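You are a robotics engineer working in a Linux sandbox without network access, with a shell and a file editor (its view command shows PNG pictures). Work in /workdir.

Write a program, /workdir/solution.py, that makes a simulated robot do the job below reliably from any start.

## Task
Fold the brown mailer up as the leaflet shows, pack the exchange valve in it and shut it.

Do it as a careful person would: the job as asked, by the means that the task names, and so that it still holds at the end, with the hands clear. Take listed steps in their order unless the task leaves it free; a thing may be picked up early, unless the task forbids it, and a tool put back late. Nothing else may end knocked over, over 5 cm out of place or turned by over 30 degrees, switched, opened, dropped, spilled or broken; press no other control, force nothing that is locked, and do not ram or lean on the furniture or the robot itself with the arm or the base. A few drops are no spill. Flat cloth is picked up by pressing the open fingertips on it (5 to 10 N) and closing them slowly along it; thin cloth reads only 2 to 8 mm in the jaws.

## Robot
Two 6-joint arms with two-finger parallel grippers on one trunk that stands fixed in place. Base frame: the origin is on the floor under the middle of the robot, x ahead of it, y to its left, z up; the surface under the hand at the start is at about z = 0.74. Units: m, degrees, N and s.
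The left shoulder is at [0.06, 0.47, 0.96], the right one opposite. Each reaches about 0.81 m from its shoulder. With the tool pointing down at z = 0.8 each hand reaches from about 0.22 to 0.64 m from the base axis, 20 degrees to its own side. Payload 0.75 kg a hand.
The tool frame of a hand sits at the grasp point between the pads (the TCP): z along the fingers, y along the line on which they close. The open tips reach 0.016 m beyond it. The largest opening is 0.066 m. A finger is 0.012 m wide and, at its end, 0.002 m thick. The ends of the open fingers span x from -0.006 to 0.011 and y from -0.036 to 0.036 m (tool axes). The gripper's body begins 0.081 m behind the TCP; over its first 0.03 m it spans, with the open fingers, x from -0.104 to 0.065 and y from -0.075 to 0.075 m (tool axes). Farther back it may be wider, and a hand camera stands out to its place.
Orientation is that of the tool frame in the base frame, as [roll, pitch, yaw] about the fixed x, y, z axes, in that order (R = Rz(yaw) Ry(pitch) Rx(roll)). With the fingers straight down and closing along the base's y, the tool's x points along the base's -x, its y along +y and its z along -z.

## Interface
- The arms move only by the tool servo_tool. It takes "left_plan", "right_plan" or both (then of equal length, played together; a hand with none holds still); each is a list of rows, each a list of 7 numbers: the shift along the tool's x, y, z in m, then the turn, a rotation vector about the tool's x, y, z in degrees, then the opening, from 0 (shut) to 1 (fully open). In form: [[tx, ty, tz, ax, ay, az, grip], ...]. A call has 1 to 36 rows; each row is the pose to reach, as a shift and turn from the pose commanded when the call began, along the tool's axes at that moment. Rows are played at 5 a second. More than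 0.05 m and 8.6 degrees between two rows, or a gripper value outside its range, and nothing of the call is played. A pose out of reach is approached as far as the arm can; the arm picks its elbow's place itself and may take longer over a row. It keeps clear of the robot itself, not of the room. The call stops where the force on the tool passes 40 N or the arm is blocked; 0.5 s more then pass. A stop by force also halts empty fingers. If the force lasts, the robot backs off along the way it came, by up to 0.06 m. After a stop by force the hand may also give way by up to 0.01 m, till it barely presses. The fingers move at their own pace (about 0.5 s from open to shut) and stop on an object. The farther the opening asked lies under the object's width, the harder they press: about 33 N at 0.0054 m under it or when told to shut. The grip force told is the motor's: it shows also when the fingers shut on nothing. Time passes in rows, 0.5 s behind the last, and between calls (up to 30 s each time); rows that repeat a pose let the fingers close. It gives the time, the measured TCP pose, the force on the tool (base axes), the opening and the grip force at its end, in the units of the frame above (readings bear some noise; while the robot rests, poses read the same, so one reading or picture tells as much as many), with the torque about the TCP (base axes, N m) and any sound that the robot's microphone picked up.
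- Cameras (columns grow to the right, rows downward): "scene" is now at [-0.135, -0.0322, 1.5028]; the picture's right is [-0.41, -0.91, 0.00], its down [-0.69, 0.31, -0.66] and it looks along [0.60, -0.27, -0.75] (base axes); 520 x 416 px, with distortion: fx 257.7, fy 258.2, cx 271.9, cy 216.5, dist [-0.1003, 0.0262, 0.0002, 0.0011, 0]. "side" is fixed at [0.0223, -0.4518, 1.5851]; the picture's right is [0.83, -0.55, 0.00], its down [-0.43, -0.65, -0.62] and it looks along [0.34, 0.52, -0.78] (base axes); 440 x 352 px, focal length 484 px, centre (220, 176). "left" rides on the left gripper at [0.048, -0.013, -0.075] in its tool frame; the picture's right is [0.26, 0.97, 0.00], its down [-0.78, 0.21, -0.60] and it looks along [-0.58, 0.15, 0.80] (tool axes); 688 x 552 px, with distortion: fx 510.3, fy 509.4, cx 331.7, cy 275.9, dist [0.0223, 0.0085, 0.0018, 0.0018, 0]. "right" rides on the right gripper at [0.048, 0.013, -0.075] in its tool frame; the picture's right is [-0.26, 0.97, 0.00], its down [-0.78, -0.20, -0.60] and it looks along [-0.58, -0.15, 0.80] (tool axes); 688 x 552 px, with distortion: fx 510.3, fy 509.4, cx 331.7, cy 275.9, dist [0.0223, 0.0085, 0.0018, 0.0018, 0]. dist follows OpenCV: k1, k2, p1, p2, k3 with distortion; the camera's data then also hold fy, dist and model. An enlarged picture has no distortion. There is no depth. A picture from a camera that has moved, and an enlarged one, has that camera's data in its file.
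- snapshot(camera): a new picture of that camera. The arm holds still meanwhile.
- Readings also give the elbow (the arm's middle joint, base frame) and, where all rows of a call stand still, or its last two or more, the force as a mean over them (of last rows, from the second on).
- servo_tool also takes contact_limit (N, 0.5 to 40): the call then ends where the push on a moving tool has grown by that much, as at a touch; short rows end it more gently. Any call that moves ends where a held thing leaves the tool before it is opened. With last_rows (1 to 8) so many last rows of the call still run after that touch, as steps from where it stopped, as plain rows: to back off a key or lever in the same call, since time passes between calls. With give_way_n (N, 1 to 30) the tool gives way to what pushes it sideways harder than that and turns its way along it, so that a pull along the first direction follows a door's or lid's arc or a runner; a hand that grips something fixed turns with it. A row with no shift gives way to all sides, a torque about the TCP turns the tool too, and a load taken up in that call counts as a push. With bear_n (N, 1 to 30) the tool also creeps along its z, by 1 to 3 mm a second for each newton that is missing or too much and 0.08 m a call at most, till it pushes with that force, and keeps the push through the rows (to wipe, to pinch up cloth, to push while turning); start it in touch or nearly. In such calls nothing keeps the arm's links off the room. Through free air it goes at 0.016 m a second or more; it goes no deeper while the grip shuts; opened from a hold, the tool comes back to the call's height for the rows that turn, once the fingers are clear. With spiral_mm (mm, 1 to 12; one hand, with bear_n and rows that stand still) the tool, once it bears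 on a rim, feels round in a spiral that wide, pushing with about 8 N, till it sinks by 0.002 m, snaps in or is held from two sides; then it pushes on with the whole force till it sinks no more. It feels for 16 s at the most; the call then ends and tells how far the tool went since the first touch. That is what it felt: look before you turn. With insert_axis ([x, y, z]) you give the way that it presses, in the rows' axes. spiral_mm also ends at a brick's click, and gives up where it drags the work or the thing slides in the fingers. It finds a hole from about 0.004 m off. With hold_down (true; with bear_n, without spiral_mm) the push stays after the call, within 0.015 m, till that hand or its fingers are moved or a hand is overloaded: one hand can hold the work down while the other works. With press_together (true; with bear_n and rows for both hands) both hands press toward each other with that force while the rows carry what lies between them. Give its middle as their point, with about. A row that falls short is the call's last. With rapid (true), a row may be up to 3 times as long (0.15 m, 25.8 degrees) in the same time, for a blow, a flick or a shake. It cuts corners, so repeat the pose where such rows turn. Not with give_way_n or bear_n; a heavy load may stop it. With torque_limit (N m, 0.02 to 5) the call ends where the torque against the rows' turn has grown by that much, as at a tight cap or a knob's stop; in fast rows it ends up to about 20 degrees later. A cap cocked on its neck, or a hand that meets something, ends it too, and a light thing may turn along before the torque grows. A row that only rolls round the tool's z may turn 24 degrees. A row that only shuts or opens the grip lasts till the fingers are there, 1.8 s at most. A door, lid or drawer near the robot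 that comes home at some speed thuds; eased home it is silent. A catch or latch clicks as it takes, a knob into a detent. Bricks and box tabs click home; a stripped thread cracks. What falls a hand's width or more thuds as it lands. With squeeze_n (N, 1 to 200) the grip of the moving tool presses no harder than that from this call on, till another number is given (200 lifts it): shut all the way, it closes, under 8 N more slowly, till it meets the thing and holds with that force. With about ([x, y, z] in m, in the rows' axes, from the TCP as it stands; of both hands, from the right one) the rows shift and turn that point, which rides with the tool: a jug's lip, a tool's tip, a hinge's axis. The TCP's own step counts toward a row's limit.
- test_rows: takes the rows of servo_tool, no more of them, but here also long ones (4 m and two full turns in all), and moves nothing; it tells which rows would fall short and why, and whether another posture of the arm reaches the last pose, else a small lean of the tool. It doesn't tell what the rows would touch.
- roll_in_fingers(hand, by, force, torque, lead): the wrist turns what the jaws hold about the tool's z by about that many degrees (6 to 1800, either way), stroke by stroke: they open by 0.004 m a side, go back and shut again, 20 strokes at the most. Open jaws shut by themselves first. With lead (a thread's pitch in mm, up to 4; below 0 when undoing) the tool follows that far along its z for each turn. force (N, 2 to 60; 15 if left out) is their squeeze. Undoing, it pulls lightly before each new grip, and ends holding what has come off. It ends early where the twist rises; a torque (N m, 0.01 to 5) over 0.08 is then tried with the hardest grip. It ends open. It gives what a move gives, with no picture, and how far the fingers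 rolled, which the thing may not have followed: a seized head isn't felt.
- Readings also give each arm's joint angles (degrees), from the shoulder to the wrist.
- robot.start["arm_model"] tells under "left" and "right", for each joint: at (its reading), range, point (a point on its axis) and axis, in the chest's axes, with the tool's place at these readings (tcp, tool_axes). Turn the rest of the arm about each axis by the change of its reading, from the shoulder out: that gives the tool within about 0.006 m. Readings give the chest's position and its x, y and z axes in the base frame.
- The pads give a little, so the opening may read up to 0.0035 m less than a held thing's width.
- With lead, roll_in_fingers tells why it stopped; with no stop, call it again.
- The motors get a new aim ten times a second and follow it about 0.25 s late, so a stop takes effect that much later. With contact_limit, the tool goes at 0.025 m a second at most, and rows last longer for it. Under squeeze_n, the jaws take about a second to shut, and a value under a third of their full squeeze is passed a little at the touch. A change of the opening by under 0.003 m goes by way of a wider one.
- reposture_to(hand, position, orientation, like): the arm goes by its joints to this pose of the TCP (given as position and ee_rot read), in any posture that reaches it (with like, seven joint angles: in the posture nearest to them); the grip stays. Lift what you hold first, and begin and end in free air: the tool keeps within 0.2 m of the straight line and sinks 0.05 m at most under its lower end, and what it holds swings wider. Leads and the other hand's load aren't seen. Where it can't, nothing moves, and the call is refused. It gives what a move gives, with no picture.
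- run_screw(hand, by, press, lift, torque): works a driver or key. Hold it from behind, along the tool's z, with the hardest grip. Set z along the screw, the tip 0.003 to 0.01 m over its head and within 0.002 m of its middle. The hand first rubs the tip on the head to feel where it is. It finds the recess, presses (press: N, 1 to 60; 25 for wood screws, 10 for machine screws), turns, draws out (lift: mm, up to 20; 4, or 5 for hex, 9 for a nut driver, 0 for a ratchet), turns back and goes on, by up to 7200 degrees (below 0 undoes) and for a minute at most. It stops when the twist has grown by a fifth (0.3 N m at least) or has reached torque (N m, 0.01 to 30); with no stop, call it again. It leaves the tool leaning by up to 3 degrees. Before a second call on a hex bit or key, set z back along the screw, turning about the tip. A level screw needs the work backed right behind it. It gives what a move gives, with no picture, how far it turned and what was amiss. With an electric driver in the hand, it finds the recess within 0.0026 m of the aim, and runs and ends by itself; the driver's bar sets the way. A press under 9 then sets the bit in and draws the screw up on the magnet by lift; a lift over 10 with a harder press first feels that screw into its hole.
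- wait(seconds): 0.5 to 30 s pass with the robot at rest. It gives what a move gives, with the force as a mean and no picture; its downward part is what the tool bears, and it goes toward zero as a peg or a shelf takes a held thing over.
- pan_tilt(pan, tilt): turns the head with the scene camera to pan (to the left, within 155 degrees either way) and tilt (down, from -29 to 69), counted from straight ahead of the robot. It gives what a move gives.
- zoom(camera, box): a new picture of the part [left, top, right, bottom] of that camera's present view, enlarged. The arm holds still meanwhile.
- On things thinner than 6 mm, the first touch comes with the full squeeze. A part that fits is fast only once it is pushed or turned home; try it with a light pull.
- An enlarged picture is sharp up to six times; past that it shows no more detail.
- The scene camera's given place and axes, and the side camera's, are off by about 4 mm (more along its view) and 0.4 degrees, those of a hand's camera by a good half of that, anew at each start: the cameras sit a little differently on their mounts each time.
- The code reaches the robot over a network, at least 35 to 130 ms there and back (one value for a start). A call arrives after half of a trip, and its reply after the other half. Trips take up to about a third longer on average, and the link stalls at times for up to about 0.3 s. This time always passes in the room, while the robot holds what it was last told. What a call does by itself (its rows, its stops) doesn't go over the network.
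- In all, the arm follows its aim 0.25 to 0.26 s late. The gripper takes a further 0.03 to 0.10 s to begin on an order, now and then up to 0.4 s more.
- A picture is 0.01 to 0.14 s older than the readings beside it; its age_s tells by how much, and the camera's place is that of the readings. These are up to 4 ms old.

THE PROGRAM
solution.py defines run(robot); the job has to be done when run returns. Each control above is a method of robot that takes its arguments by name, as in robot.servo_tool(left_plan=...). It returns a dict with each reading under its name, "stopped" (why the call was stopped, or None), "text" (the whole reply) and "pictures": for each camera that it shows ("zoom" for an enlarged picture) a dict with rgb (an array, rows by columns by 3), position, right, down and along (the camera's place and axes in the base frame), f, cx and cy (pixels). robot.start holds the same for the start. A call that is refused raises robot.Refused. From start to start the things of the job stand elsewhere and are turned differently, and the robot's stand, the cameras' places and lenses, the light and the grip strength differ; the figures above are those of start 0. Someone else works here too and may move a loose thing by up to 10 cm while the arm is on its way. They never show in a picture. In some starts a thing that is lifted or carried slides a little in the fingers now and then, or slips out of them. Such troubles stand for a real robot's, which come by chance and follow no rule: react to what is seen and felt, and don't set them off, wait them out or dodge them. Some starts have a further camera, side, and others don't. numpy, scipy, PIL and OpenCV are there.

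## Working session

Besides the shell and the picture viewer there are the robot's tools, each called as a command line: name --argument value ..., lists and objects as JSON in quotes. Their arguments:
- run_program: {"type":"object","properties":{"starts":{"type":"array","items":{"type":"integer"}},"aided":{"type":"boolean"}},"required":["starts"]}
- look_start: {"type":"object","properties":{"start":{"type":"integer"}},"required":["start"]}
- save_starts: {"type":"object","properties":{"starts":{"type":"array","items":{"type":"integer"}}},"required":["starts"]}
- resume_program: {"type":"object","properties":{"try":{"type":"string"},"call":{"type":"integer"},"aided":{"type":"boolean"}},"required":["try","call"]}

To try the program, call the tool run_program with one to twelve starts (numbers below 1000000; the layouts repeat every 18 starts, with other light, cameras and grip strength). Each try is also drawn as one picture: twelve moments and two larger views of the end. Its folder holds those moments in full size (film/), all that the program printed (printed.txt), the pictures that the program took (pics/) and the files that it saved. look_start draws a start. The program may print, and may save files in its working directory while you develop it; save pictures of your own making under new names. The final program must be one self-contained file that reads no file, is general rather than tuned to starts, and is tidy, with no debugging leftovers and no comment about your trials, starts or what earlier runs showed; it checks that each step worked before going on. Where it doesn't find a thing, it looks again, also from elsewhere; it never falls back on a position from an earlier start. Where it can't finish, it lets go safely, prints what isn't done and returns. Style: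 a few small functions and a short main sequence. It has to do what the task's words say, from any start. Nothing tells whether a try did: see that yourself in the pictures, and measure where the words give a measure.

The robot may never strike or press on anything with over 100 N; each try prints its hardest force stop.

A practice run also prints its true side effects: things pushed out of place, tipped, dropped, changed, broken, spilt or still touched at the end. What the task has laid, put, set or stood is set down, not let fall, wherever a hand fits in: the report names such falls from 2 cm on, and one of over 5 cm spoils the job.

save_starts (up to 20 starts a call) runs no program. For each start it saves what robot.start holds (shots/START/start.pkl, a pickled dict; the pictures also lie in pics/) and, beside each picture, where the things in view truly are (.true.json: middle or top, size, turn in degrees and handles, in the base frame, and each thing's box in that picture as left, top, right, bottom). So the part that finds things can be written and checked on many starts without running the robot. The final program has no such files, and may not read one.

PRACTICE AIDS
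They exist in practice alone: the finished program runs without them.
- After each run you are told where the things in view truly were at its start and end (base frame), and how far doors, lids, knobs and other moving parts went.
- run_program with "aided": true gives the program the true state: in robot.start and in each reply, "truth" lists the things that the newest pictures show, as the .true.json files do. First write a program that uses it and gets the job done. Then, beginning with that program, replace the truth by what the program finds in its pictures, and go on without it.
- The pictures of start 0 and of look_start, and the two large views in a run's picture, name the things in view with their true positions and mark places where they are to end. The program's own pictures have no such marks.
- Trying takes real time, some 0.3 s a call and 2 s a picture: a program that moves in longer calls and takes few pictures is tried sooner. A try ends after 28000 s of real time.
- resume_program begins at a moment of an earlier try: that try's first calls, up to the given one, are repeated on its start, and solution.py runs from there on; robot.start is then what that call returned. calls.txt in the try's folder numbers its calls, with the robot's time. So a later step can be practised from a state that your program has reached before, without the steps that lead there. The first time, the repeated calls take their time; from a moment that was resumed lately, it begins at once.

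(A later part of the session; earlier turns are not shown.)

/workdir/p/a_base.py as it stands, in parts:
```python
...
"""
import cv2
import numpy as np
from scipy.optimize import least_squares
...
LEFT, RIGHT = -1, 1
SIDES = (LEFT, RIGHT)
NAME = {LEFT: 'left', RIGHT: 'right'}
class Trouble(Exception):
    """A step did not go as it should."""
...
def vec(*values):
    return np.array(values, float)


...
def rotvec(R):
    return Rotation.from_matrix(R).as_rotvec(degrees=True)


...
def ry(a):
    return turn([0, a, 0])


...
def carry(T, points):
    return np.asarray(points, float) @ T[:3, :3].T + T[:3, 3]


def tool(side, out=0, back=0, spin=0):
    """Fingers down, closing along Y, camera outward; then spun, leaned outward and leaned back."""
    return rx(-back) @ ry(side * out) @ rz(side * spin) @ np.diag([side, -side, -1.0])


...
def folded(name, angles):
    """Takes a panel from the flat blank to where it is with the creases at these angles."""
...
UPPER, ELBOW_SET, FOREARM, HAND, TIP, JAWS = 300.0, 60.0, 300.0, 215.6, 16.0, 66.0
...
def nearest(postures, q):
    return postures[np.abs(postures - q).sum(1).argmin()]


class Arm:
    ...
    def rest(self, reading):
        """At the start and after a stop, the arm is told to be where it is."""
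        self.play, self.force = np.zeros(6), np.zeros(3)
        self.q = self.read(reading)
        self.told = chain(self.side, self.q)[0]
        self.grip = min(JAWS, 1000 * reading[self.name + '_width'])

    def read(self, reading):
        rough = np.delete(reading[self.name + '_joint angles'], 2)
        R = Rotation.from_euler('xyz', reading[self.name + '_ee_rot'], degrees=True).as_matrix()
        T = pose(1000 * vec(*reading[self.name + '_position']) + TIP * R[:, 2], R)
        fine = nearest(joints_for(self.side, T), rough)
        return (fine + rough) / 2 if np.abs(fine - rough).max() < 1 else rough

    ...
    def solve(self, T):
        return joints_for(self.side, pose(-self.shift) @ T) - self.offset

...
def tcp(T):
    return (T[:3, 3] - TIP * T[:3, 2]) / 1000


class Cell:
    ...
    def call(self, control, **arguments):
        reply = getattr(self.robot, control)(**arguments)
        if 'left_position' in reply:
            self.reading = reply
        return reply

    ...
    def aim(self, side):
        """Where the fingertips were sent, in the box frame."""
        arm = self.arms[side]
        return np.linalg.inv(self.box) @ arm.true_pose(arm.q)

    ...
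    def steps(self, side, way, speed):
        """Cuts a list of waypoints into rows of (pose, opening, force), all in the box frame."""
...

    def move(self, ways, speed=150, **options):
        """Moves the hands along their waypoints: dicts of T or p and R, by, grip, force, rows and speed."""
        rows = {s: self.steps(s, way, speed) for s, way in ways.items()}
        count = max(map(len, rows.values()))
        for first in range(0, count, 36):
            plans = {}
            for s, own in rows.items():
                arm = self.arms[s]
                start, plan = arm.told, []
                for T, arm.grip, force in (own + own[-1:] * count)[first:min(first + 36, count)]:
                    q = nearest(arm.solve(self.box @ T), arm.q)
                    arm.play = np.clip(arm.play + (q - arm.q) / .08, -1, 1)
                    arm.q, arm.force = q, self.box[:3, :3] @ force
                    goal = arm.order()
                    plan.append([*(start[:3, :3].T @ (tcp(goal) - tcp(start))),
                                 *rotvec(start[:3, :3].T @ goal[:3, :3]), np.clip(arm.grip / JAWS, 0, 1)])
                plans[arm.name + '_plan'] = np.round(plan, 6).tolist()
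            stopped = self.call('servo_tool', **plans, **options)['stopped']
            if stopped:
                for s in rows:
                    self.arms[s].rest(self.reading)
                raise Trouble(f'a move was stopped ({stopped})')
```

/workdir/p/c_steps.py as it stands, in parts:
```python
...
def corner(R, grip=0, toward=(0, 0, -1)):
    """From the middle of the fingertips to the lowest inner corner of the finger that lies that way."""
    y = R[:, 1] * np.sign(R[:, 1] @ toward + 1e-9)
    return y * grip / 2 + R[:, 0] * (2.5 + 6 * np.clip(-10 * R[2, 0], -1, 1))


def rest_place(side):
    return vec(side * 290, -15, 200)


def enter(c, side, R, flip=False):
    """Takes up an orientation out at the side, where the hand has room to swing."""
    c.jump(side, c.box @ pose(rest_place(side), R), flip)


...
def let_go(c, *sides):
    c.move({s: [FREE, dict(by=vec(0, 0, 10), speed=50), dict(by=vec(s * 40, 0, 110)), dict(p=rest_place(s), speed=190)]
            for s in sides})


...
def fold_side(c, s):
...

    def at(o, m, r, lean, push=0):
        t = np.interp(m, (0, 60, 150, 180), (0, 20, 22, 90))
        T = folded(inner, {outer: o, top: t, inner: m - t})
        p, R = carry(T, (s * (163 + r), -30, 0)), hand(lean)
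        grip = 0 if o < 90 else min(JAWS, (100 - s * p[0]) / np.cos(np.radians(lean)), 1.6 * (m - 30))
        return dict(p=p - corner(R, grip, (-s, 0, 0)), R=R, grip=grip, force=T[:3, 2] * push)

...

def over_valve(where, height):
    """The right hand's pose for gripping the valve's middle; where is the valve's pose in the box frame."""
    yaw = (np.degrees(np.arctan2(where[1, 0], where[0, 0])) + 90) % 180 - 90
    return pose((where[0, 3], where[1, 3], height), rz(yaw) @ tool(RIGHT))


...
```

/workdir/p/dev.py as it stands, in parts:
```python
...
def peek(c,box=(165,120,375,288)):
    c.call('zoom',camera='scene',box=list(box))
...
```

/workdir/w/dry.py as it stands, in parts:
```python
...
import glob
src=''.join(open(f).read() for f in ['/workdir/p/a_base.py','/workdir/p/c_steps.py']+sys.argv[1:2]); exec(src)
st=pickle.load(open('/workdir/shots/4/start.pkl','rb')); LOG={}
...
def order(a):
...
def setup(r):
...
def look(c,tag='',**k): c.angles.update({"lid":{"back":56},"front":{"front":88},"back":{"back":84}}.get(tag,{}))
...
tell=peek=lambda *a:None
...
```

```bash
cd /workdir; python - <<'E'
s=open('p/c_steps.py').read()
old=s[s.index("    def at(o, m, r, lean, push=0):"):s.index("def over_valve")]
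new='''    def at(o, m, r, lean, push=0, gap=None):
        T = folded(inner, {outer: o, top: m / 2, inner: m / 2})
        p, R = carry(T, (s * (163 + r), -30, 0)), hand(lean)
        grip = 0 if gap is None else (99.8 + gap - s * p[0]) / np.cos(np.radians(lean))
        return dict(p=p - corner(R, grip, (-s, 0, 0)), R=R, grip=grip, force=T[:3, 2] * push)

    way = [dict(p=(s * 235, -30, 8), grip=0, R=hand(50)), dict(p=(s * 208, -30, 7), speed=40)]
    way += [at(o, 30, np.interp(o, (0, 45), (48, 38)), 50, 1.5) for o in range(6, 91, 6)]
    c.move({s: way}); tell(c,'outer up',[s])
    roll(c,s)


def roll(c, s):
    inner, top, outer = ('inner', s), ('top', s), ('outer', s)

    def hand(lean):
        return ry(s * lean) @ tool(s, 0, np.interp(lean, (5, 45), (12, 0)), 90)
    def at(o, m, r, lean, push=0, gap=None):
        T = folded(inner, {outer: o, top: m / 2, inner: m / 2})
        p, R = carry(T, (s * (163 + r), -30, 0)), hand(lean)
        grip = 0 if gap is None else (99.8 + gap - s * p[0]) / np.cos(np.radians(lean))
        return dict(p=p - corner(R, grip, (-s, 0, 0)), R=R, grip=grip, force=T[:3, 2] * push)
    c.move({s: [{**at(90, 30, 38, 45, 1.5, 8), 'rows': 5}]}); tell(c,'open',[s])
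    for part in (range(40,91,10),range(100,141,10),range(145,161,5),range(165,181,5)):
        c.move({s: [at(90, m, 38, np.interp(m, (30, 70, 90, 135, 170), (45, 38, 28, 15, 4)), 2, np.interp(m, (60, 100), (8, 0))) for m in part]}); tell(c,'roll',[s])
    c.move({s: [dict(grip=0), dict(rows=3)]}); tell(c,'pinch',[s]); peek(c)
    c.move({s: [dict(grip=35, force=(0,0,0)), dict(by=vec(0, 0, 90)), dict(p=rest_place(s), R=hand(25))]})


'''
s=s.replace(old,new)
open('p/c_steps.py','w').write(s)
E
cat > p/e5.py <<'E'
def run(robot):
    c=setup(robot)
    roll(c,LEFT); let_go(c,RIGHT); look(c,'side')
E
python w/dry.py p/e5.py 39 105;./mk p/e5.py 39 105
```

```text
Traceback (most recent call last):
  File "/workdir/w/dry.py", line 45, in <module>
    try: run(Rob())
         ~~~^^^^^^^
  File "<string>", line 554, in run
  File "<string>", line 531, in roll
  File "<string>", line 282, in move
  File "/workdir/w/dry.py", line 15, in order
    if 'jump' not in fn: L['step']=max(L['step'],abs(a.q-a.prev).max())
                                                         ^^^^^^
AttributeError: 'Arm' object has no attribute 'prev'
```

resume_program --try "039_start4" --call 105 --aided true

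```text
start 4: the program ran to its end; ended at 338 s after 11 calls; force stops 0; side effects: none; picture: runs/040_start4/film.png
truly, at the start (base frame, m): brown mailer middle [0.32, 0.021, 0.741], turned -83.0 degrees; exchange valve middle [0.491, -0.175, 0.763], turned 6.0 degrees; brown mailer inside top [0.324, 0.021, 0.743], turned -83.0 degrees; brown mailer right wall top middle [0.339, -0.138, 0.741], turned to 0.0 degrees (shut 90.0, open 0.0); brown mailer right inner wall middle [0.342, -0.17, 0.741], turned to 0.0 degrees (shut 90.0, open 0.0); brown mailer right outer wall middle [0.335, -0.106, 0.741], turned to -0.0 degrees (shut 90.0, open 0.0); brown mailer right front ear middle [0.248, -0.109, 0.741], turned to -0.0 degrees (shut 90.0, open 0.0); brown mailer left outer wall middle [0.306, 0.148, 0.741], turned to -0.0 degrees (shut 90.0, open 0.0); brown mailer left back ear middle [0.393, 0.151, 0.741], turned to 0.0 degrees (shut 90.0, open 0.0); brown mailer left wall top middle [0.302, 0.18, 0.741], turned to 0.0 degrees (shut 90.0, open 0.0); brown mailer right back ear middle [0.42, -0.09, 0.741], turned to 0.0 degrees (shut 90.0, open 0.0); brown mailer left inner wall middle [0.299, 0.211, 0.741], turned to 0.0 degrees (shut 90.0, open 0.0); brown mailer left front ear middle [0.221, 0.131, 0.741], turned to -0.0 degrees (shut 90.0, open 0.0); brown mailer back wall middle [0.408, 0.031, 0.741], turned to -0.0 degrees (shut 90.0, open 0.0); brown mailer front wall middle [0.233, 0.011, 0.741], turned to 0.0 degrees (shut 90.0, open 0.0); brown mailer left lid wing middle [0.483, 0.148, 0.741], turned to 0.0 degrees (shut 90.0, open 0.0)
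truly, at the end (base frame, m): brown mailer middle [0.435, 0.009, 0.741], turned -96.0 degrees; exchange valve middle [0.578, -0.278, 0.763], turned -91.0 degrees; brown mailer inside top [0.439, 0.009, 0.743], turned -96.0 degrees; brown mailer left lid wing middle [0.519, 0.109, 0.857], turned to 2.4 degrees (shut 90.0, open 0.0); brown mailer right lid wing middle [0.497, -0.107, 0.857], turned to 0.1 degrees (shut 90.0, open 0.0); brown mailer left wall top middle [0.45, 0.144, 0.79], turned to 34.4 degrees (shut 90.0, open 0.0); brown mailer right inner wall middle [0.414, -0.181, 0.742], turned to -0.0 degrees (shut 90.0, open 0.0); brown mailer left inner wall middle [0.448, 0.12, 0.809], turned to 61.8 degrees (shut 90.0, open 0.0); brown mailer right wall top middle [0.418, -0.15, 0.742], turned to 0.4 degrees (shut 90.0, open 0.0); brown mailer left outer wall middle [0.448, 0.125, 0.764], turned to 50.7 degrees (shut 90.0, open 0.0); brown mailer right outer wall middle [0.421, -0.118, 0.742], turned to 0.1 degrees (shut 90.0, open 0.0); brown mailer left front ear middle [0.411, 0.109, 0.771], turned to 85.0 degrees (shut 90.0, open 0.0); brown mailer right back ear middle [0.461, -0.095, 0.772], turned to 78.6 degrees (shut 90.0, open 0.0); brown mailer left back ear middle [0.483, 0.104, 0.772], turned to 80.5 degrees (shut 90.0, open 0.0); brown mailer right front ear middle [0.39, -0.08, 0.771], turned to 92.4 degrees (shut 90.0, open 0.0); brown mailer tuck flap middle [0.518, 0.0, 0.938], turned to 0.1 degrees (shut 90.0, open 0.0)
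truly, parts that move: brown mailer right wall top turns from 90 (shut) to 0 (open) degrees: 0 at the start, 0 to 0.5 on the way, 0.4 at the end; brown mailer right inner wall turns from 90 (shut) to 0 (open) degrees: 0 at the start, 0 to 0 on the way, -0 at the end; brown mailer right outer wall turns from 90 (shut) to 0 (open) degrees: -0 at the start, -0 to 0.1 on the way, 0.1 at the end; brown mailer right front ear turns from 90 (shut) to 0 (open) degrees: -0 at the start, -0 to 92.5 on the way, 92.4 at the end; brown mailer left outer wall turns from 90 (shut) to 0 (open) degrees: -0 at the start, -0 to 90.3 on the way, 50.7 at the end; brown mailer left back ear turns from 90 (shut) to 0 (open) degrees: 0 at the start, 0 to 90.3 on the way, 80.5 at the end; brown mailer left wall top turns from 90 (shut) to 0 (open) degrees: 0 at the start, 0 to 66.8 on the way, 34.4 at the end; brown mailer right back ear turns from 90 (shut) to 0 (open) degrees: 0 at the start, 0 to 78.7 on the way, 78.6 at the end
106 resumed box [435.0, 8.0, -96.4] front=86 back=80 Lfe=90 Lbe=90 Lo=90 Lt=12 Li=20 Lw=2 Rfe=92 Rbe=79
107 open box [435.0, 8.0, -96.4] front=86 back=80 Lfe=90 Lbe=90 Lo=90 Lt=12 Li=21 Lw=2 Rfe=92 Rbe=79 |l err[2, 1, 1] F[-1, -1, 3] w41.2
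108 roll box [435.0, 8.0, -96.4] front=86 back=80 Lfe=90 Lbe=90 Lo=90 Lt=40 Li=49 Lw=2 Rfe=92 Rbe=79 |l err[-1, 3, 2] F[-2, -2, 4] w52.4
109 roll box [435.0, 9.0, -96.3] front=86 back=81 Lfe=89 Lbe=90 Lo=88 Lt=67 Li=73 Lw=2 Rfe=92 Rbe=79 |l err[-1, 2, 2] F[-2, -3, 4] w34.5
110 roll box [435.0, 9.0, -96.3] front=86 back=81 Lfe=89 Lbe=89 Lo=89 Lt=64 Li=95 Lw=2 Rfe=92 Rbe=79 |l err[-1, 3, 3] F[-2, -5, 4] w22.3
111 roll box [435.0, 9.0, -96.4] front=86 back=81 Lfe=90 Lbe=90 Lo=90 Lt=64 Li=112 Lw=2 Rfe=92 Rbe=79 |l err[0, 2, 3] F[3, 4, -2] w11.2
112 pinch box [435.0, 9.0, -96.4] front=86 back=82 Lfe=90 Lbe=90 Lo=90 Lt=64 Li=116 Lw=2 Rfe=92 Rbe=79 |l err[-1, 2, 3] F[5, 3, -3] w8.6
116 side box [435.0, 9.0, -96.3] front~86 back~82 Lfe=85 Lbe=80 Lo=51 Lt=34 Li=62 Lw=2 Rfe=92 Rbe=79
```

```bash
cd /workdir; sed -i "s/abs(a.q-a.prev).max()/abs(a.q-getattr(a,'prev',a.q)).max()/" w/dry.py; python - <<'E'
s=open('p/c_steps.py').read()
i=s.index("def roll(c, s):"); a,b=s[:i],s[i:]
b=b.replace("T = folded(inner, {outer: o, top: m / 2, inner: m / 2})","t = np.interp(m, (30, 100), (15, 85))\n        T = folded(inner, {outer: o, top: t, inner: m - t})")
b=b.replace("at(90, 30, 38, 45, 1.5, 8), 'rows': 5}]","at(90, 30, 20, 45, 0, 8), 'rows': 6}]")
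b=b.replace("at(90, m, 38, np.interp(m, (30, 70, 90, 135, 170), (45, 38, 28, 15, 4)), 2,","at(90, m, 20, np.interp(m, (30, 70, 90, 135, 170), (45, 38, 28, 15, 2)), 7,")
open('p/c_steps.py','w').write(a+b)
E
python w/dry.py p/e5.py 39 105;./mk p/e5.py 39 105
```

```text
roll -1 F q1max 48 q3 -165..-106 q4 -83..-42 q5 -23..35 q2max 99 step 9 slab 138 table 83 hands 28 rail-rail at [-93, -38, 42]  
let_go 1 N q1max 45 q3 34..43 q4 29..57 q5 -159..-134 q2max 116 step 5 slab 109 table 40 hands 284   
```

resume_program --try "039_start4" --call 105 --aided true

```text
start 4: the program crashed; ended at 328 s after 4 calls; force stops 0; side effects: mailer is still touched; mailer left side is still touched; mailer left inner is still touched; picture: runs/041_start4/film.png
truly, at the start (base frame, m): brown mailer middle [0.32, 0.021, 0.741], turned -83.0 degrees; exchange valve middle [0.491, -0.175, 0.763], turned 6.0 degrees; brown mailer inside top [0.324, 0.021, 0.743], turned -83.0 degrees; brown mailer right wall top middle [0.339, -0.138, 0.741], turned to 0.0 degrees (shut 90.0, open 0.0); brown mailer right inner wall middle [0.342, -0.17, 0.741], turned to 0.0 degrees (shut 90.0, open 0.0); brown mailer right outer wall middle [0.335, -0.106, 0.741], turned to -0.0 degrees (shut 90.0, open 0.0); brown mailer right front ear middle [0.248, -0.109, 0.741], turned to -0.0 degrees (shut 90.0, open 0.0); brown mailer left outer wall middle [0.306, 0.148, 0.741], turned to -0.0 degrees (shut 90.0, open 0.0); brown mailer left back ear middle [0.393, 0.151, 0.741], turned to 0.0 degrees (shut 90.0, open 0.0); brown mailer left wall top middle [0.302, 0.18, 0.741], turned to 0.0 degrees (shut 90.0, open 0.0); brown mailer right back ear middle [0.42,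 -0.09, 0.741], turned to 0.0 degrees (shut 90.0, open 0.0); brown mailer left inner wall middle [0.299, 0.211, 0.741], turned to 0.0 degrees (shut 90.0, open 0.0); brown mailer left front ear middle [0.221, 0.131, 0.741], turned to -0.0 degrees (shut 90.0, open 0.0); brown mailer back wall middle [0.408, 0.031, 0.741], turned to -0.0 degrees (shut 90.0, open 0.0); brown mailer front wall middle [0.233, 0.011, 0.741], turned to 0.0 degrees (shut 90.0, open 0.0); brown mailer left lid wing middle [0.483, 0.148, 0.741], turned to 0.0 degrees (shut 90.0, open 0.0)
truly, at the end (base frame, m): brown mailer middle [0.435, 0.009, 0.741], turned -96.0 degrees; exchange valve middle [0.578, -0.278, 0.763], turned -91.0 degrees; brown mailer inside top [0.439, 0.008, 0.743], turned -96.0 degrees; brown mailer left front ear middle [0.411, 0.107, 0.771], turned to 89.2 degrees (shut 90.0, open 0.0); brown mailer left wall top middle [0.446, 0.105, 0.801], turned to 68.7 degrees (shut 90.0, open 0.0); brown mailer left inner wall middle [0.443, 0.084, 0.781], turned to 72.6 degrees (shut 90.0, open 0.0); brown mailer left outer wall middle [0.446, 0.107, 0.771], turned to 87.6 degrees (shut 90.0, open 0.0); brown mailer front wall middle [0.374, 0.015, 0.77], turned to 85.7 degrees (shut 90.0, open 0.0); brown mailer right front ear middle [0.39, -0.081, 0.771], turned to 92.5 degrees (shut 90.0, open 0.0); brown mailer left back ear middle [0.483, 0.099, 0.773], turned to 89.0 degrees (shut 90.0, open 0.0); brown mailer right back ear middle [0.462, -0.095, 0.773], turned to 78.7 degrees (shut 90.0, open 0.0); brown mailer back wall middle [0.498, 0.002, 0.77], turned to 81.4 degrees (shut 90.0, open 0.0); brown mailer right outer wall middle [0.421, -0.118, 0.742], turned to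 0.1 degrees (shut 90.0, open 0.0); brown mailer left lid wing middle [0.521, 0.108, 0.857], turned to 2.4 degrees (shut 90.0, open 0.0); brown mailer right wall top middle [0.418, -0.15, 0.742], turned to 0.4 degrees (shut 90.0, open 0.0); brown mailer lid middle [0.51, 0.0, 0.856], turned to 1.2 degrees (shut 90.0, open 0.0)
truly, parts that move: brown mailer right wall top turns from 90 (shut) to 0 (open) degrees: 0 at the start, 0 to 0.5 on the way, 0.4 at the end; brown mailer right inner wall turns from 90 (shut) to 0 (open) degrees: 0 at the start, 0 to 0 on the way, 0 at the end; brown mailer right outer wall turns from 90 (shut) to 0 (open) degrees: -0 at the start, -0 to 0.1 on the way, 0.1 at the end; brown mailer right front ear turns from 90 (shut) to 0 (open) degrees: -0 at the start, -0 to 92.5 on the way, 92.5 at the end; brown mailer left outer wall turns from 90 (shut) to 0 (open) degrees: -0 at the start, -0 to 90.3 on the way, 87.6 at the end; brown mailer left back ear turns from 90 (shut) to 0 (open) degrees: 0 at the start, 0 to 90.9 on the way, 89 at the end; brown mailer left wall top turns from 90 (shut) to 0 (open) degrees: 0 at the start, 0 to 74.6 on the way, 68.7 at the end; brown mailer right back ear turns from 90 (shut) to 0 (open) degrees: 0 at the start, 0 to 78.7 on the way, 78.7 at the end
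106 resumed box [435.0, 8.0, -96.4] front=86 back=80 Lfe=90 Lbe=90 Lo=90 Lt=12 Li=20 Lw=2 Rfe=92 Rbe=79
107 open box [435.0, 8.0, -96.4] front=86 back=80 Lfe=90 Lbe=90 Lo=90 Lt=10 Li=18 Lw=2 Rfe=92 Rbe=79 |l err[-2, 2, 1] F[0, 0, 3] w28.6
108 roll box [435.0, 9.0, -96.3] front=86 back=81 Lfe=89 Lbe=91 Lo=86 Lt=75 Li=30 Lw=2 Rfe=92 Rbe=79 |l err[-3, 3, -3] F[-1, -1, 5] w34.2
Traceback (most recent call last):
  File "solution.py", line 615, in run
    roll(c,LEFT); let_go(c,RIGHT); look(c,'side')
    ~~~~^^^^^^^^
  File "solution.py", line 594, in roll
    c.move({s: [at(90, m, 20, np.interp(m, (30, 70, 90, 135, 170), (45, 38, 28, 15, 2)), 7, np.interp(m, (60, 100), (8, 0))) for m in part]}); tell(c,'roll',[s])
    ~~~~~~^^^^^^^^^^^^^^^^^^^^^^^^^^^^^^^^^^^^^^^^^^^^^^^^^^^^^^^^^^^^^^^^^^^^^^^^^^^^^^^^^^^^^^^^^^^^^^^^^^^^^^^^^^^^^^^^^^^^^^^^^^^^^^^^^^^
  File "solution.py", line 290, in move
    raise Trouble(f'a move was stopped ({stopped})')
<run_path>.Trouble: a move was stopped (stopped in row 5 (left hand): the held thing left the tool; the commanded pose is now the measured one)
```

```bash
cd /workdir; python - <<'E'
s=open('p/a_base.py').read()
old=s[s.index("    def move(self, ways, speed=150, **options):"):]
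new='''    def plan(self, side, rows):
        """Turns rows into those that servo_tool takes."""
        arm = self.arms[side]
        start, plan = arm.told, []
        for T, arm.grip, force in rows:
            q = nearest(arm.solve(self.box @ T), arm.q)
            arm.play = np.clip(arm.play + (q - arm.q) / .08, -1, 1)
            arm.q, arm.force = q, self.box[:3, :3] @ force
            goal = arm.order()
            plan.append([*(start[:3, :3].T @ (tcp(goal) - tcp(start))),
                         *rotvec(start[:3, :3].T @ goal[:3, :3]), np.clip(arm.grip / JAWS, 0, 1)])
        return np.round(plan, 6).tolist()

    def move(self, ways, speed=150, **options):
        """Moves the hands along their waypoints: dicts of T or p and R, by, grip, force, rows and speed."""
        rows = {s: self.steps(s, way, speed) for s, way in ways.items()}
        count = max(map(len, rows.values()))
        rows = {s: own + own[-1:] * (count - len(own)) for s, own in rows.items()}
        while count:
            stopped = self.call('servo_tool', **{NAME[s] + '_plan': self.plan(s, own[:36]) for s, own in rows.items()},
                                **options)['stopped']
            done = int(re.search(r'\\d+|$', stopped).group() or 36) if stopped else 36
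            if stopped:
                for s, own in rows.items():
                    self.arms[s].rest(self.reading)
                if 'left the tool' not in stopped:
                    raise Trouble(f'a move was stopped ({stopped})')
                # Card that slides between the fingers counts as a thing let go: take the way up where it broke off.
                rows = {s: self.steps(s, [dict(T=T, grip=grip, force=force, speed=250) for T, grip, force in own[done - 1:]], speed)
                        for s, own in rows.items()}
                count = max(map(len, rows.values()))
                rows = {s: own + own[-1:] * (count - len(own)) for s, own in rows.items()}
            else:
                rows, count = {s: own[36:] for s, own in rows.items()}, max(0, count - 36)
'''
s=s.replace(old,new).replace("import cv2\n","import re\n\nimport cv2\n")
open('p/a_base.py','w').write(s)
s=open('p/c_steps.py').read()
s=s.replace("dict(rows=3)]}); tell(c,'pinch',[s]); peek(c)","dict(rows=3)]}); tell(c,'pinch',SIDES)\n    c.move({s: [dict(force=(0,0,-25),rows=4),dict(rows=2)]}); tell(c,'down',SIDES)")
open('p/c_steps.py','w').write(s)
E
python w/dry.py p/e5.py 39 105;./mk p/e5.py 39 105
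```

```text
roll -1 F q1max 48 q3 -165..-106 q4 -83..-42 q5 -23..35 q2max 99 step 9 slab 138 table 83 hands 28 rail-rail at [-93, -38, 42]  
let_go 1 N q1max 45 q3 34..43 q4 29..57 q5 -159..-134 q2max 116 step 5 slab 109 table 40 hands 284   
```

resume_program --try "039_start4" --call 105 --aided true

```text
start 4: the program ran to its end; ended at 349 s after 16 calls; force stops 0; side effects: none; picture: runs/042_start4/film.png
truly, at the start (base frame, m): brown mailer middle [0.32, 0.021, 0.741], turned -83.0 degrees; exchange valve middle [0.491, -0.175, 0.763], turned 6.0 degrees; brown mailer inside top [0.324, 0.021, 0.743], turned -83.0 degrees; brown mailer right wall top middle [0.339, -0.138, 0.741], turned to 0.0 degrees (shut 90.0, open 0.0); brown mailer right inner wall middle [0.342, -0.17, 0.741], turned to 0.0 degrees (shut 90.0, open 0.0); brown mailer right outer wall middle [0.335, -0.106, 0.741], turned to -0.0 degrees (shut 90.0, open 0.0); brown mailer right front ear middle [0.248, -0.109, 0.741], turned to -0.0 degrees (shut 90.0, open 0.0); brown mailer left outer wall middle [0.306, 0.148, 0.741], turned to -0.0 degrees (shut 90.0, open 0.0); brown mailer left back ear middle [0.393, 0.151, 0.741], turned to 0.0 degrees (shut 90.0, open 0.0); brown mailer left wall top middle [0.302, 0.18, 0.741], turned to 0.0 degrees (shut 90.0, open 0.0); brown mailer right back ear middle [0.42, -0.09, 0.741], turned to 0.0 degrees (shut 90.0, open 0.0); brown mailer left inner wall middle [0.299, 0.211, 0.741], turned to 0.0 degrees (shut 90.0, open 0.0); brown mailer left front ear middle [0.221, 0.131, 0.741], turned to -0.0 degrees (shut 90.0, open 0.0); brown mailer back wall middle [0.408, 0.031, 0.741], turned to -0.0 degrees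 (shut 90.0, open 0.0); brown mailer front wall middle [0.233, 0.011, 0.741], turned to 0.0 degrees (shut 90.0, open 0.0); brown mailer left lid wing middle [0.483, 0.148, 0.741], turned to 0.0 degrees (shut 90.0, open 0.0)
truly, at the end (base frame, m): brown mailer middle [0.441, 0.016, 0.741], turned -96.0 degrees; exchange valve middle [0.578, -0.278, 0.763], turned -91.0 degrees; brown mailer inside top [0.445, 0.016, 0.743], turned -96.0 degrees; brown mailer left lid wing middle [0.527, 0.115, 0.857], turned to 2.3 degrees (shut 90.0, open 0.0); brown mailer left wall top middle [0.456, 0.15, 0.791], turned to 38.2 degrees (shut 90.0, open 0.0); brown mailer left inner wall middle [0.453, 0.123, 0.804], turned to 69.6 degrees (shut 90.0, open 0.0); brown mailer right lid wing middle [0.504, -0.1, 0.857], turned to 0.1 degrees (shut 90.0, open 0.0); brown mailer right inner wall middle [0.42, -0.174, 0.743], turned to -0.0 degrees (shut 90.0, open 0.0); brown mailer left outer wall middle [0.454, 0.132, 0.764], turned to 51.6 degrees (shut 90.0, open 0.0); brown mailer left front ear middle [0.415, 0.117, 0.773], turned to 85.0 degrees (shut 90.0, open 0.0); brown mailer left back ear middle [0.49, 0.111, 0.773], turned to 80.4 degrees (shut 90.0, open 0.0); brown mailer right wall top middle [0.423, -0.143, 0.742], turned to 0.4 degrees (shut 90.0, open 0.0); brown mailer right front ear middle [0.393, -0.08, 0.772], turned to 76.8 degrees (shut 90.0, open 0.0); brown mailer right back ear middle [0.467, -0.088, 0.773], turned to 78.3 degrees (shut 90.0, open 0.0); brown mailer right outer wall middle [0.427, -0.111, 0.742], turned to 0.7 degrees (shut 90.0, open 0.0); brown mailer tuck flap middle [0.527, 0.006, 0.938], turned to 0.1 degrees (shut 90.0, open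 0.0)
truly, parts that move: brown mailer right wall top turns from 90 (shut) to 0 (open) degrees: 0 at the start, 0 to 0.5 on the way, 0.4 at the end; brown mailer right inner wall turns from 90 (shut) to 0 (open) degrees: 0 at the start, 0 to 0 on the way, -0 at the end; brown mailer right outer wall turns from 90 (shut) to 0 (open) degrees: -0 at the start, -0 to 0.7 on the way, 0.7 at the end; brown mailer right front ear turns from 90 (shut) to 0 (open) degrees: -0 at the start, -0 to 92.5 on the way, 76.8 at the end; brown mailer left outer wall turns from 90 (shut) to 0 (open) degrees: -0 at the start, -0 to 90.4 on the way, 51.6 at the end; brown mailer left back ear turns from 90 (shut) to 0 (open) degrees: 0 at the start, 0 to 90 on the way, 80.4 at the end; brown mailer left wall top turns from 90 (shut) to 0 (open) degrees: 0 at the start, 0 to 75.5 on the way, 38.2 at the end; brown mailer right back ear turns from 90 (shut) to 0 (open) degrees: 0 at the start, 0 to 78.7 on the way, 78.3 at the end
106 resumed box [435.0, 8.0, -96.4] front=86 back=80 Lfe=90 Lbe=90 Lo=90 Lt=12 Li=20 Lw=2 Rfe=92 Rbe=79
107 open box [435.0, 8.0, -96.4] front=86 back=80 Lfe=90 Lbe=90 Lo=90 Lt=10 Li=18 Lw=2 Rfe=92 Rbe=79 |l err[-2, 1, 1] F[-1, -1, 3] w28.6
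108 roll box [435.0, 8.0, -96.3] front=86 back=81 Lfe=89 Lbe=90 Lo=85 Lt=76 Li=30 Lw=2 Rfe=92 Rbe=79 |l err[-4, 3, -3] F[-1, -1, 5] w34.2
110 roll box [435.0, 14.0, -96.3] front=86 back=82 Lfe=89 Lbe=89 Lo=87 Lt=66 Li=68 Lw=2 Rfe=92 Rbe=79 |l err[-8, 3, 4] F[0, -4, 3] w26.3
112 roll box [440.0, 19.0, -97.6] front=86 back=82 Lfe=89 Lbe=89 Lo=88 Lt=64 Li=89 Lw=2 Rfe=85 Rbe=78 |l err[-14, 9, 7] F[-4, -5, 1] w16.9
116 roll box [443.0, 18.0, -97.1] front=82 back=82 Lfe=90 Lbe=90 Lo=90 Lt=56 Li=115 Lw=2 Rfe=77 Rbe=78 |l err[-11, 10, 8] F[0, 1, 4] w10.7
117 pinch box [442.0, 18.0, -96.9] front=82 back=82 Lfe=90 Lbe=90 Lo=90 Lt=58 Li=120 Lw=2 Rfe=77 Rbe=78 |l err[-11, 9, 8] F[-1, -3, 1] w8.1 |r err[1, 3, 0] F[1, 0, 0] w0.0
118 down box [442.0, 18.0, -96.9] front=82 back=82 Lfe=90 Lbe=90 Lo=90 Lt=60 Li=119 Lw=2 Rfe=77 Rbe=78 |l err[-12, 9, 8] F[-5, -1, 27] w8.1 |r err[1, 3, 0] F[1, 1, 0] w0.0
121 side box [441.0, 16.0, -96.3] front~82 back~82 Lfe=85 Lbe=80 Lo=52 Lt=38 Li=70 Lw=2 Rfe=77 Rbe=78
```

```bash
cd /workdir; python - <<'E'
s=open('p/a_base.py').read()
old=s[s.index("    def move(self, ways, speed=150, **options):"):]
new='''    def move(self, ways, speed=150, **options):
        """Moves the hands along their waypoints: dicts of T or p and R, by, grip, force, rows and speed."""
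        rows = {s: self.steps(s, way, speed) for s, way in ways.items()}
        while count := max(map(len, rows.values())):
            rows = {s: own + own[-1:] * (count - len(own)) for s, own in rows.items()}
            plans = {NAME[s] + '_plan': self.plan(s, own[:36]) for s, own in rows.items()}
            stopped = self.call('servo_tool', **plans, **options)['stopped']
            if not stopped:
                rows = {s: own[36:] for s, own in rows.items()}
                continue
            # A stop leaves both arms slack where they are.
            row = int(re.search(r'in row (\\d+)|$', stopped).group(1) or 36)
            left = {s: rows[s][min(row, count) - 1:] if s in rows else self.steps(s, [{}], speed) for s in SIDES}
            for arm in self.arms.values():
                arm.rest(self.reading)
            if 'left the tool' not in stopped:
                raise Trouble(f'a move was stopped ({stopped})')
            # Card that slides between the fingers counts as a thing let go, so the way is taken up again.
            rows = {s: self.steps(s, [dict(T=T, grip=grip, force=force) for T, grip, force in own], 240)
                    for s, own in left.items()}
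'''
s=s.replace(old,new)
open('p/a_base.py','w').write(s)
E
cat > p/e5.py <<'E'
def run(robot):
    c=setup(robot); s=LEFT
    R=c.aim(s)[:3,:3]
    for a in (-6,-12,-18):
        c.move({s:[dict(R=ry(s*a)@R,force=(0,0,-5),rows=4),dict(rows=2)]}); tell(c,'lean%d'%a,SIDES)
    c.call('wait',seconds=8); tell(c)
    c.move({s:[dict(grip=25,rows=5,force=(0,0,0)),dict(R=R)]}); tell(c,'open',SIDES)
    c.move({s: [dict(grip=35), dict(by=vec(0, 0, 90)), dict(p=rest_place(s))]})
    let_go(c,RIGHT); look(c,'side')
E
python w/dry.py p/e5.py 40 112;./mk p/e5.py 40 112
```

```text
TROUBLE a joint of the left arm would reach its end [array([ 43.,  58.,  52., 185., -83.,  42.]), array([  46.,   45.,   86.,   44.,   29., -143.])]
move -1 F q1max 57 q3 -173..185 q4 -82..-68 q5 32..41 q2max 65 step 358 slab 148 table 90 hands 6 rail-rail at [-94, -38, 23]  
```

resume_program --try "040_start4" --call 112 --aided true

```text
start 4: the program crashed; ended at 335 s after 3 calls; force stops 0; side effects: mailer is still touched; mailer left side is still touched; mailer left inner is still touched; picture: runs/043_start4/film.png
truly, at the start (base frame, m): brown mailer middle [0.32, 0.021, 0.741], turned -83.0 degrees; exchange valve middle [0.491, -0.175, 0.763], turned 6.0 degrees; brown mailer inside top [0.324, 0.021, 0.743], turned -83.0 degrees; brown mailer right wall top middle [0.339, -0.138, 0.741], turned to 0.0 degrees (shut 90.0, open 0.0); brown mailer right inner wall middle [0.342, -0.17, 0.741], turned to 0.0 degrees (shut 90.0, open 0.0); brown mailer right outer wall middle [0.335, -0.106, 0.741], turned to -0.0 degrees (shut 90.0, open 0.0); brown mailer right front ear middle [0.248, -0.109, 0.741], turned to -0.0 degrees (shut 90.0, open 0.0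); brown mailer left outer wall middle [0.306, 0.148, 0.741], turned to -0.0 degrees (shut 90.0, open 0.0); brown mailer left back ear middle [0.393, 0.151, 0.741], turned to 0.0 degrees (shut 90.0, open 0.0); brown mailer left wall top middle [0.302, 0.18, 0.741], turned to 0.0 degrees (shut 90.0, open 0.0); brown mailer right back ear middle [0.42, -0.09, 0.741], turned to 0.0 degrees (shut 90.0, open 0.0); brown mailer left inner wall middle [0.299, 0.211, 0.741], turned to 0.0 degrees (shut 90.0, open 0.0); brown mailer left front ear middle [0.221, 0.131, 0.741], turned to -0.0 degrees (shut 90.0, open 0.0); brown mailer back wall middle [0.408, 0.031, 0.741], turned to -0.0 degrees (shut 90.0, open 0.0); brown mailer front wall middle [0.233, 0.011, 0.741], turned to 0.0 degrees (shut 90.0, open 0.0); brown mailer left lid wing middle [0.483, 0.148, 0.741], turned to 0.0 degrees (shut 90.0, open 0.0)
truly, at the end (base frame, m): brown mailer middle [0.435, 0.009, 0.741], turned -96.0 degrees; exchange valve middle [0.578, -0.278, 0.763], turned -91.0 degrees; brown mailer inside top [0.439, 0.008, 0.743], turned -96.0 degrees; brown mailer left front ear middle [0.411, 0.107, 0.771], turned to 90.0 degrees (shut 90.0, open 0.0); brown mailer left inner wall middle [0.445, 0.1, 0.774], turned to 114.1 degrees (shut 90.0, open 0.0); brown mailer left outer wall middle [0.446, 0.106, 0.771], turned to 90.4 degrees (shut 90.0, open 0.0); brown mailer left wall top middle [0.446, 0.103, 0.801], turned to 65.7 degrees (shut 90.0, open 0.0); brown mailer front wall middle [0.374, 0.015, 0.77], turned to 85.7 degrees (shut 90.0, open 0.0); brown mailer right front ear middle [0.39, -0.081, 0.771], turned to 92.4 degrees (shut 90.0, open 0.0); brown mailer left back ear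 middle [0.482, 0.099, 0.772], turned to 90.0 degrees (shut 90.0, open 0.0); brown mailer right back ear middle [0.461, -0.095, 0.772], turned to 78.6 degrees (shut 90.0, open 0.0); brown mailer back wall middle [0.498, 0.002, 0.77], turned to 82.6 degrees (shut 90.0, open 0.0); brown mailer right outer wall middle [0.421, -0.118, 0.742], turned to 0.1 degrees (shut 90.0, open 0.0); brown mailer left lid wing middle [0.519, 0.109, 0.857], turned to 2.4 degrees (shut 90.0, open 0.0); brown mailer right wall top middle [0.418, -0.15, 0.742], turned to 0.4 degrees (shut 90.0, open 0.0); brown mailer lid middle [0.507, 0.001, 0.856], turned to 1.3 degrees (shut 90.0, open 0.0)
truly, parts that move: brown mailer right wall top turns from 90 (shut) to 0 (open) degrees: 0 at the start, 0 to 0.5 on the way, 0.4 at the end; brown mailer right inner wall turns from 90 (shut) to 0 (open) degrees: 0 at the start, 0 to 0 on the way, 0 at the end; brown mailer right outer wall turns from 90 (shut) to 0 (open) degrees: -0 at the start, -0 to 0.1 on the way, 0.1 at the end; brown mailer right front ear turns from 90 (shut) to 0 (open) degrees: -0 at the start, -0 to 92.5 on the way, 92.4 at the end; brown mailer left outer wall turns from 90 (shut) to 0 (open) degrees: -0 at the start, -0 to 90.4 on the way, 90.4 at the end; brown mailer left back ear turns from 90 (shut) to 0 (open) degrees: 0 at the start, 0 to 90.3 on the way, 90 at the end; brown mailer left wall top turns from 90 (shut) to 0 (open) degrees: 0 at the start, 0 to 66.8 on the way, 65.7 at the end; brown mailer right back ear turns from 90 (shut) to 0 (open) degrees: 0 at the start, 0 to 78.7 on the way, 78.6 at the end
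113 resumed box [435.0, 9.0, -96.4] front=86 back=82 Lfe=90 Lbe=90 Lo=90 Lt=64 Li=116 Lw=2 Rfe=92 Rbe=79
114 lean-6 box [435.0, 9.0, -96.4] front=86 back=82 Lfe=90 Lbe=90 Lo=90 Lt=65 Li=115 Lw=2 Rfe=92 Rbe=79 |l err[-1, 2, 3] F[-4, -4, 8] w8.2 |r err[1, 3, -1] F[6, -2, 24] w0.0
115 lean-12 box [435.0, 9.0, -96.4] front=86 back=83 Lfe=90 Lbe=90 Lo=90 Lt=66 Li=114 Lw=2 Rfe=92 Rbe=79 |l err[-1, 2, 3] F[-8, -5, 9] w9.1 |r err[1, 3, -1] F[6, -2, 26] w0.0
Traceback (most recent call last):
  File "solution.py", line 631, in run
    c.move({s:[dict(R=ry(s*a)@R,force=(0,0,-5),rows=4),dict(rows=2)]}); tell(c,'lean%d'%a,SIDES)
    ~~~~~~^^^^^^^^^^^^^^^^^^^^^^^^^^^^^^^^^^^^^^^^^^^^^^^^^^^^^^^^^^^^
  File "solution.py", line 289, in move
    plans = {NAME[s] + '_plan': self.plan(s, own[:36]) for s, own in rows.items()}
                                ~~~~~~~~~^^^^^^^^^^^^^
  File "solution.py", line 279, in plan
    goal = arm.order()
  File "solution.py", line 209, in order
    raise Trouble(f'a joint of the {self.name} arm would reach its end')
<run_path>.Trouble: a joint of the left arm would reach its end
```

```bash
cd /workdir; cat > p/e5.py <<'E'
def run(robot):
    c=setup(robot); s=LEFT
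    R=c.aim(s)[:3,:3]
    let_go(c,-s); tell(c,'letgo',SIDES)
    o=-s
    enter(c, o, tool(o,35))
    c.move({o: [dict(p=(o * 175, 115, 135), grip=0), dict(p=(o * 118, 115, 125)), dict(p=(o * 118, 53, 125), speed=60), dict(rows=3)]}); tell(c,'pushed',SIDES)
    for a in (-6,-12):
        c.move({s:[dict(R=ry(s*a)@R,force=(0,0,-5),rows=4),dict(rows=2)]}); tell(c,'lean%d'%a,SIDES)
    c.move({s:[dict(force=(0,0,-25),rows=4),dict(rows=2)]}); tell(c,'down',SIDES)
    c.move({o: [dict(p=(o * 118, 80, 125), speed=30), dict(p=(o * 175, 80, 135))]}); tell(c,'off',SIDES)
E
python w/dry.py p/e5.py 40 112;./mk p/e5.py 40 112
```

```text
let_go 1 N q1max 45 q3 34..43 q4 29..57 q5 -159..-134 q2max 116 step 5 slab 109 table 40 hands 29 rail-rail at [21, -30, 6]  
enter 1 N q1max 0 q3 41..41 q4 56..56 q5 -92..-92 q2max 118 step 0 slab 211 table 246 hands 320   
move 1 N q1max 39 q3 37..42 q4 45..54 q5 -91..-75 q2max 114 step 6 slab 217 table 171 hands 132   LID 0 [118, 74, 125]
move -1 F q1max 55 q3 -172..-164 q4 -79..-68 q5 32..39 q2max 65 step 1 slab 149 table 94 hands 130   
```

resume_program --try "040_start4" --call 112 --aided true

```text
start 4: the program ran to its end; ended at 349 s after 8 calls; force stops 0; side effects: mailer left side is still touched; mailer left inner is still touched; picture: runs/044_start4/film.png
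truly, at the start (base frame, m): brown mailer middle [0.32, 0.021, 0.741], turned -83.0 degrees; exchange valve middle [0.491, -0.175, 0.763], turned 6.0 degrees; brown mailer inside top [0.324, 0.021, 0.743], turned -83.0 degrees; brown mailer right wall top middle [0.339, -0.138, 0.741], turned to 0.0 degrees (shut 90.0, open 0.0); brown mailer right inner wall middle [0.342, -0.17, 0.741], turned to 0.0 degrees (shut 90.0, open 0.0); brown mailer right outer wall middle [0.335, -0.106, 0.741], turned to -0.0 degrees (shut 90.0, open 0.0); brown mailer right front ear middle [0.248, -0.109, 0.741], turned to -0.0 degrees (shut 90.0, open 0.0); brown mailer left outer wall middle [0.306, 0.148, 0.741], turned to -0.0 degrees (shut 90.0, open 0.0); brown mailer left back ear middle [0.393, 0.151, 0.741], turned to 0.0 degrees (shut 90.0, open 0.0); brown mailer left wall top middle [0.302, 0.18, 0.741], turned to 0.0 degrees (shut 90.0, open 0.0); brown mailer right back ear middle [0.42, -0.09, 0.741], turned to 0.0 degrees (shut 90.0, open 0.0); brown mailer left inner wall middle [0.299, 0.211, 0.741], turned to 0.0 degrees (shut 90.0, open 0.0); brown mailer left front ear middle [0.221, 0.131, 0.741], turned to -0.0 degrees (shut 90.0, open 0.0); brown mailer back wall middle [0.408, 0.031, 0.741], turned to -0.0 degrees (shut 90.0, open 0.0); brown mailer front wall middle [0.233, 0.011, 0.741], turned to 0.0 degrees (shut 90.0, open 0.0); brown mailer left lid wing middle [0.483, 0.148, 0.741], turned to 0.0 degrees (shut 90.0, open 0.0)
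truly, at the end (base frame, m): brown mailer middle [0.439, 0.011, 0.741], turned -95.0 degrees; exchange valve middle [0.578, -0.278, 0.763], turned -91.0 degrees; brown mailer inside top [0.443, 0.01, 0.743], turned -95.0 degrees; brown mailer left front ear middle [0.414, 0.109, 0.771], turned to 90.0 degrees (shut 90.0, open 0.0); brown mailer left inner wall middle [0.448, 0.102, 0.773], turned to 110.5 degrees (shut 90.0, open 0.0); brown mailer left outer wall middle [0.449, 0.108, 0.771], turned to 90.4 degrees (shut 90.0, open 0.0); brown mailer left wall top middle [0.448, 0.105, 0.801], turned to 69.5 degrees (shut 90.0, open 0.0); brown mailer right lid wing middle [0.485, -0.102, 0.858], turned to 4.7 degrees (shut 90.0, open 0.0); brown mailer front wall middle [0.378, 0.017, 0.77], turned to 85.7 degrees (shut 90.0, open 0.0); brown mailer left lid wing middle [0.507, 0.113, 0.858], turned to 2.3 degrees (shut 90.0, open 0.0); brown mailer back wall middle [0.498, 0.005, 0.771], turned to 89.7 degrees (shut 90.0, open 0.0); brown mailer lid middle [0.497, 0.005, 0.857], turned to 1.5 degrees (shut 90.0, open 0.0); brown mailer right back ear middle [0.463, -0.092, 0.769], turned to 78.6 degrees (shut 90.0, open 0.0); brown mailer right inner wall middle [0.421, -0.18, 0.742], turned to -0.0 degrees (shut 90.0, open 0.0); brown mailer right wall top middle [0.424, -0.148, 0.742], turned to 0.4 degrees (shut 90.0, open 0.0); brown mailer right outer wall middle [0.427, -0.116, 0.742], turned to 0.1 degrees (shut 90.0, open 0.0)
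truly, parts that move: brown mailer right wall top turns from 90 (shut) to 0 (open) degrees: 0 at the start, 0 to 0.4 on the way, 0.4 at the end; brown mailer right inner wall turns from 90 (shut) to 0 (open) degrees: 0 at the start, 0 to 0 on the way, -0 at the end; brown mailer right outer wall turns from 90 (shut) to 0 (open) degrees: -0 at the start, -0 to 0.1 on the way, 0.1 at the end; brown mailer right front ear turns from 90 (shut) to 0 (open) degrees: -0 at the start, -0 to 92.5 on the way, 92.4 at the end; brown mailer left outer wall turns from 90 (shut) to 0 (open) degrees: -0 at the start, -0 to 90.4 on the way, 90.4 at the end; brown mailer left back ear turns from 90 (shut) to 0 (open) degrees: 0 at the start, 0 to 0 on the way, 0 at the end; brown mailer left wall top turns from 90 (shut) to 0 (open) degrees: 0 at the start, 0 to 69.5 on the way, 69.5 at the end; brown mailer right back ear turns from 90 (shut) to 0 (open) degrees: 0 at the start, 0 to 78.6 on the way, 78.6 at the end
113 resumed box [435.0, 9.0, -96.4] front=86 back=82 Lfe~90 Lbe~90 Lo=90 Lt=64 Li=116 Lw=2 Rfe=92 Rbe=79
114 letgo box [437.0, 11.0, -96.3] tilt2 z0.746 front=86 back=82 Lfe~90 Lbe~90 Lo=90 Lt=65 Li=115 Lw=2 Rfe=92 Rbe=79 |l err[-4, 4, 3] F[2, 3, -1] w8.0 |r err[-1, 1, 0] F[-1, 4, 0] w0.0
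116 pushed box [436.0, 12.0, -97.1] tilt3 z0.746 front=86 back=87 lid=6 Lfe~90 Lbe~90 Lo=90 Lt=65 Li=115 Lw=2 Rfe=92 Rbe=79 Rw=10 |l err[-5, 4, 3] F[1, 1, -1] w8.0 |r err[4, 7, 0] F[-1, 5, -1] w0.0
117 lean-6 box [437.0, 12.0, -96.6] tilt2 z0.745 front=86 back=89 lid=5 Lfe~90 Lbe~90 Lo=90 Lt=69 Li=111 Lw=2 Rfe=92 Rbe=79 Rw=8 |l err[-5, 4, 3] F[-7, -5, 11] w8.8 |r err[5, 6, -1] F[0, 5, -2] w0.0
118 lean-12 box [439.0, 11.0, -95.6] front=86 back=90 lid=4 Lfe~90 Lbe~90 Lo=90 Lt=69 Li=111 Lw=2 Rfe=92 Rbe=79 Rw=18 |l err[-4, 4, 3] F[-8, -5, 10] w9.3 |r err[6, 6, -2] F[1, 5, -2] w0.0
119 down box [439.0, 11.0, -95.6] front=86 back=90 lid=6 Lfe~90 Lbe~90 Lo=90 Lt=69 Li=111 Lw=2 Rfe=92 Rbe=79 Rw=15 |l err[-4, 4, 3] F[-5, 0, 30] w9.2 |r err[5, 5, -2] F[-1, 3, -2] w0.0
120 off box [439.0, 11.0, -95.6] front=86 back=90 Lfe~90 Lbe~90 Lo=90 Lt=70 Li=110 Lw=2 Rfe=92 Rbe=79 Rw=5 |l err[-4, 4, 3] F[-6, -1, 30] w9.2 |r err[1, 2, -1] F[-3, 4, -1] w0.0
```

```bash
cd /workdir; cat > p/e5.py <<'E'
def run(robot):
    c=setup(robot); s=LEFT
    R=ry(s*1)@tool(s,0,12,90)
    c.move({s:[dict(force=(0,0,-5),rows=3),dict(rows=2)]},squeeze_n=12); tell(c,'sq12',[s])
    c.move({s:[dict(R=R,force=(0,0,-15),rows=4),dict(rows=2)]}); tell(c,'upright',[s])
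    c.move({s:[dict(by=vec(0,0,-6),force=(0,0,-25),rows=6),dict(rows=2)]}); tell(c,'down',[s])
    c.move({s:[dict(rows=5)]},squeeze_n=7); tell(c,'sq7',[s])
    c.move({s:[dict(force=(0,0,0),rows=4),dict(rows=2)]}); tell(c,'free',[s])
    c.move({s:[dict(grip=16,rows=5),dict(rows=2)]}); tell(c,'open',[s])
E
./mk p/e5.py 44 120
```

```text
(no output)
```

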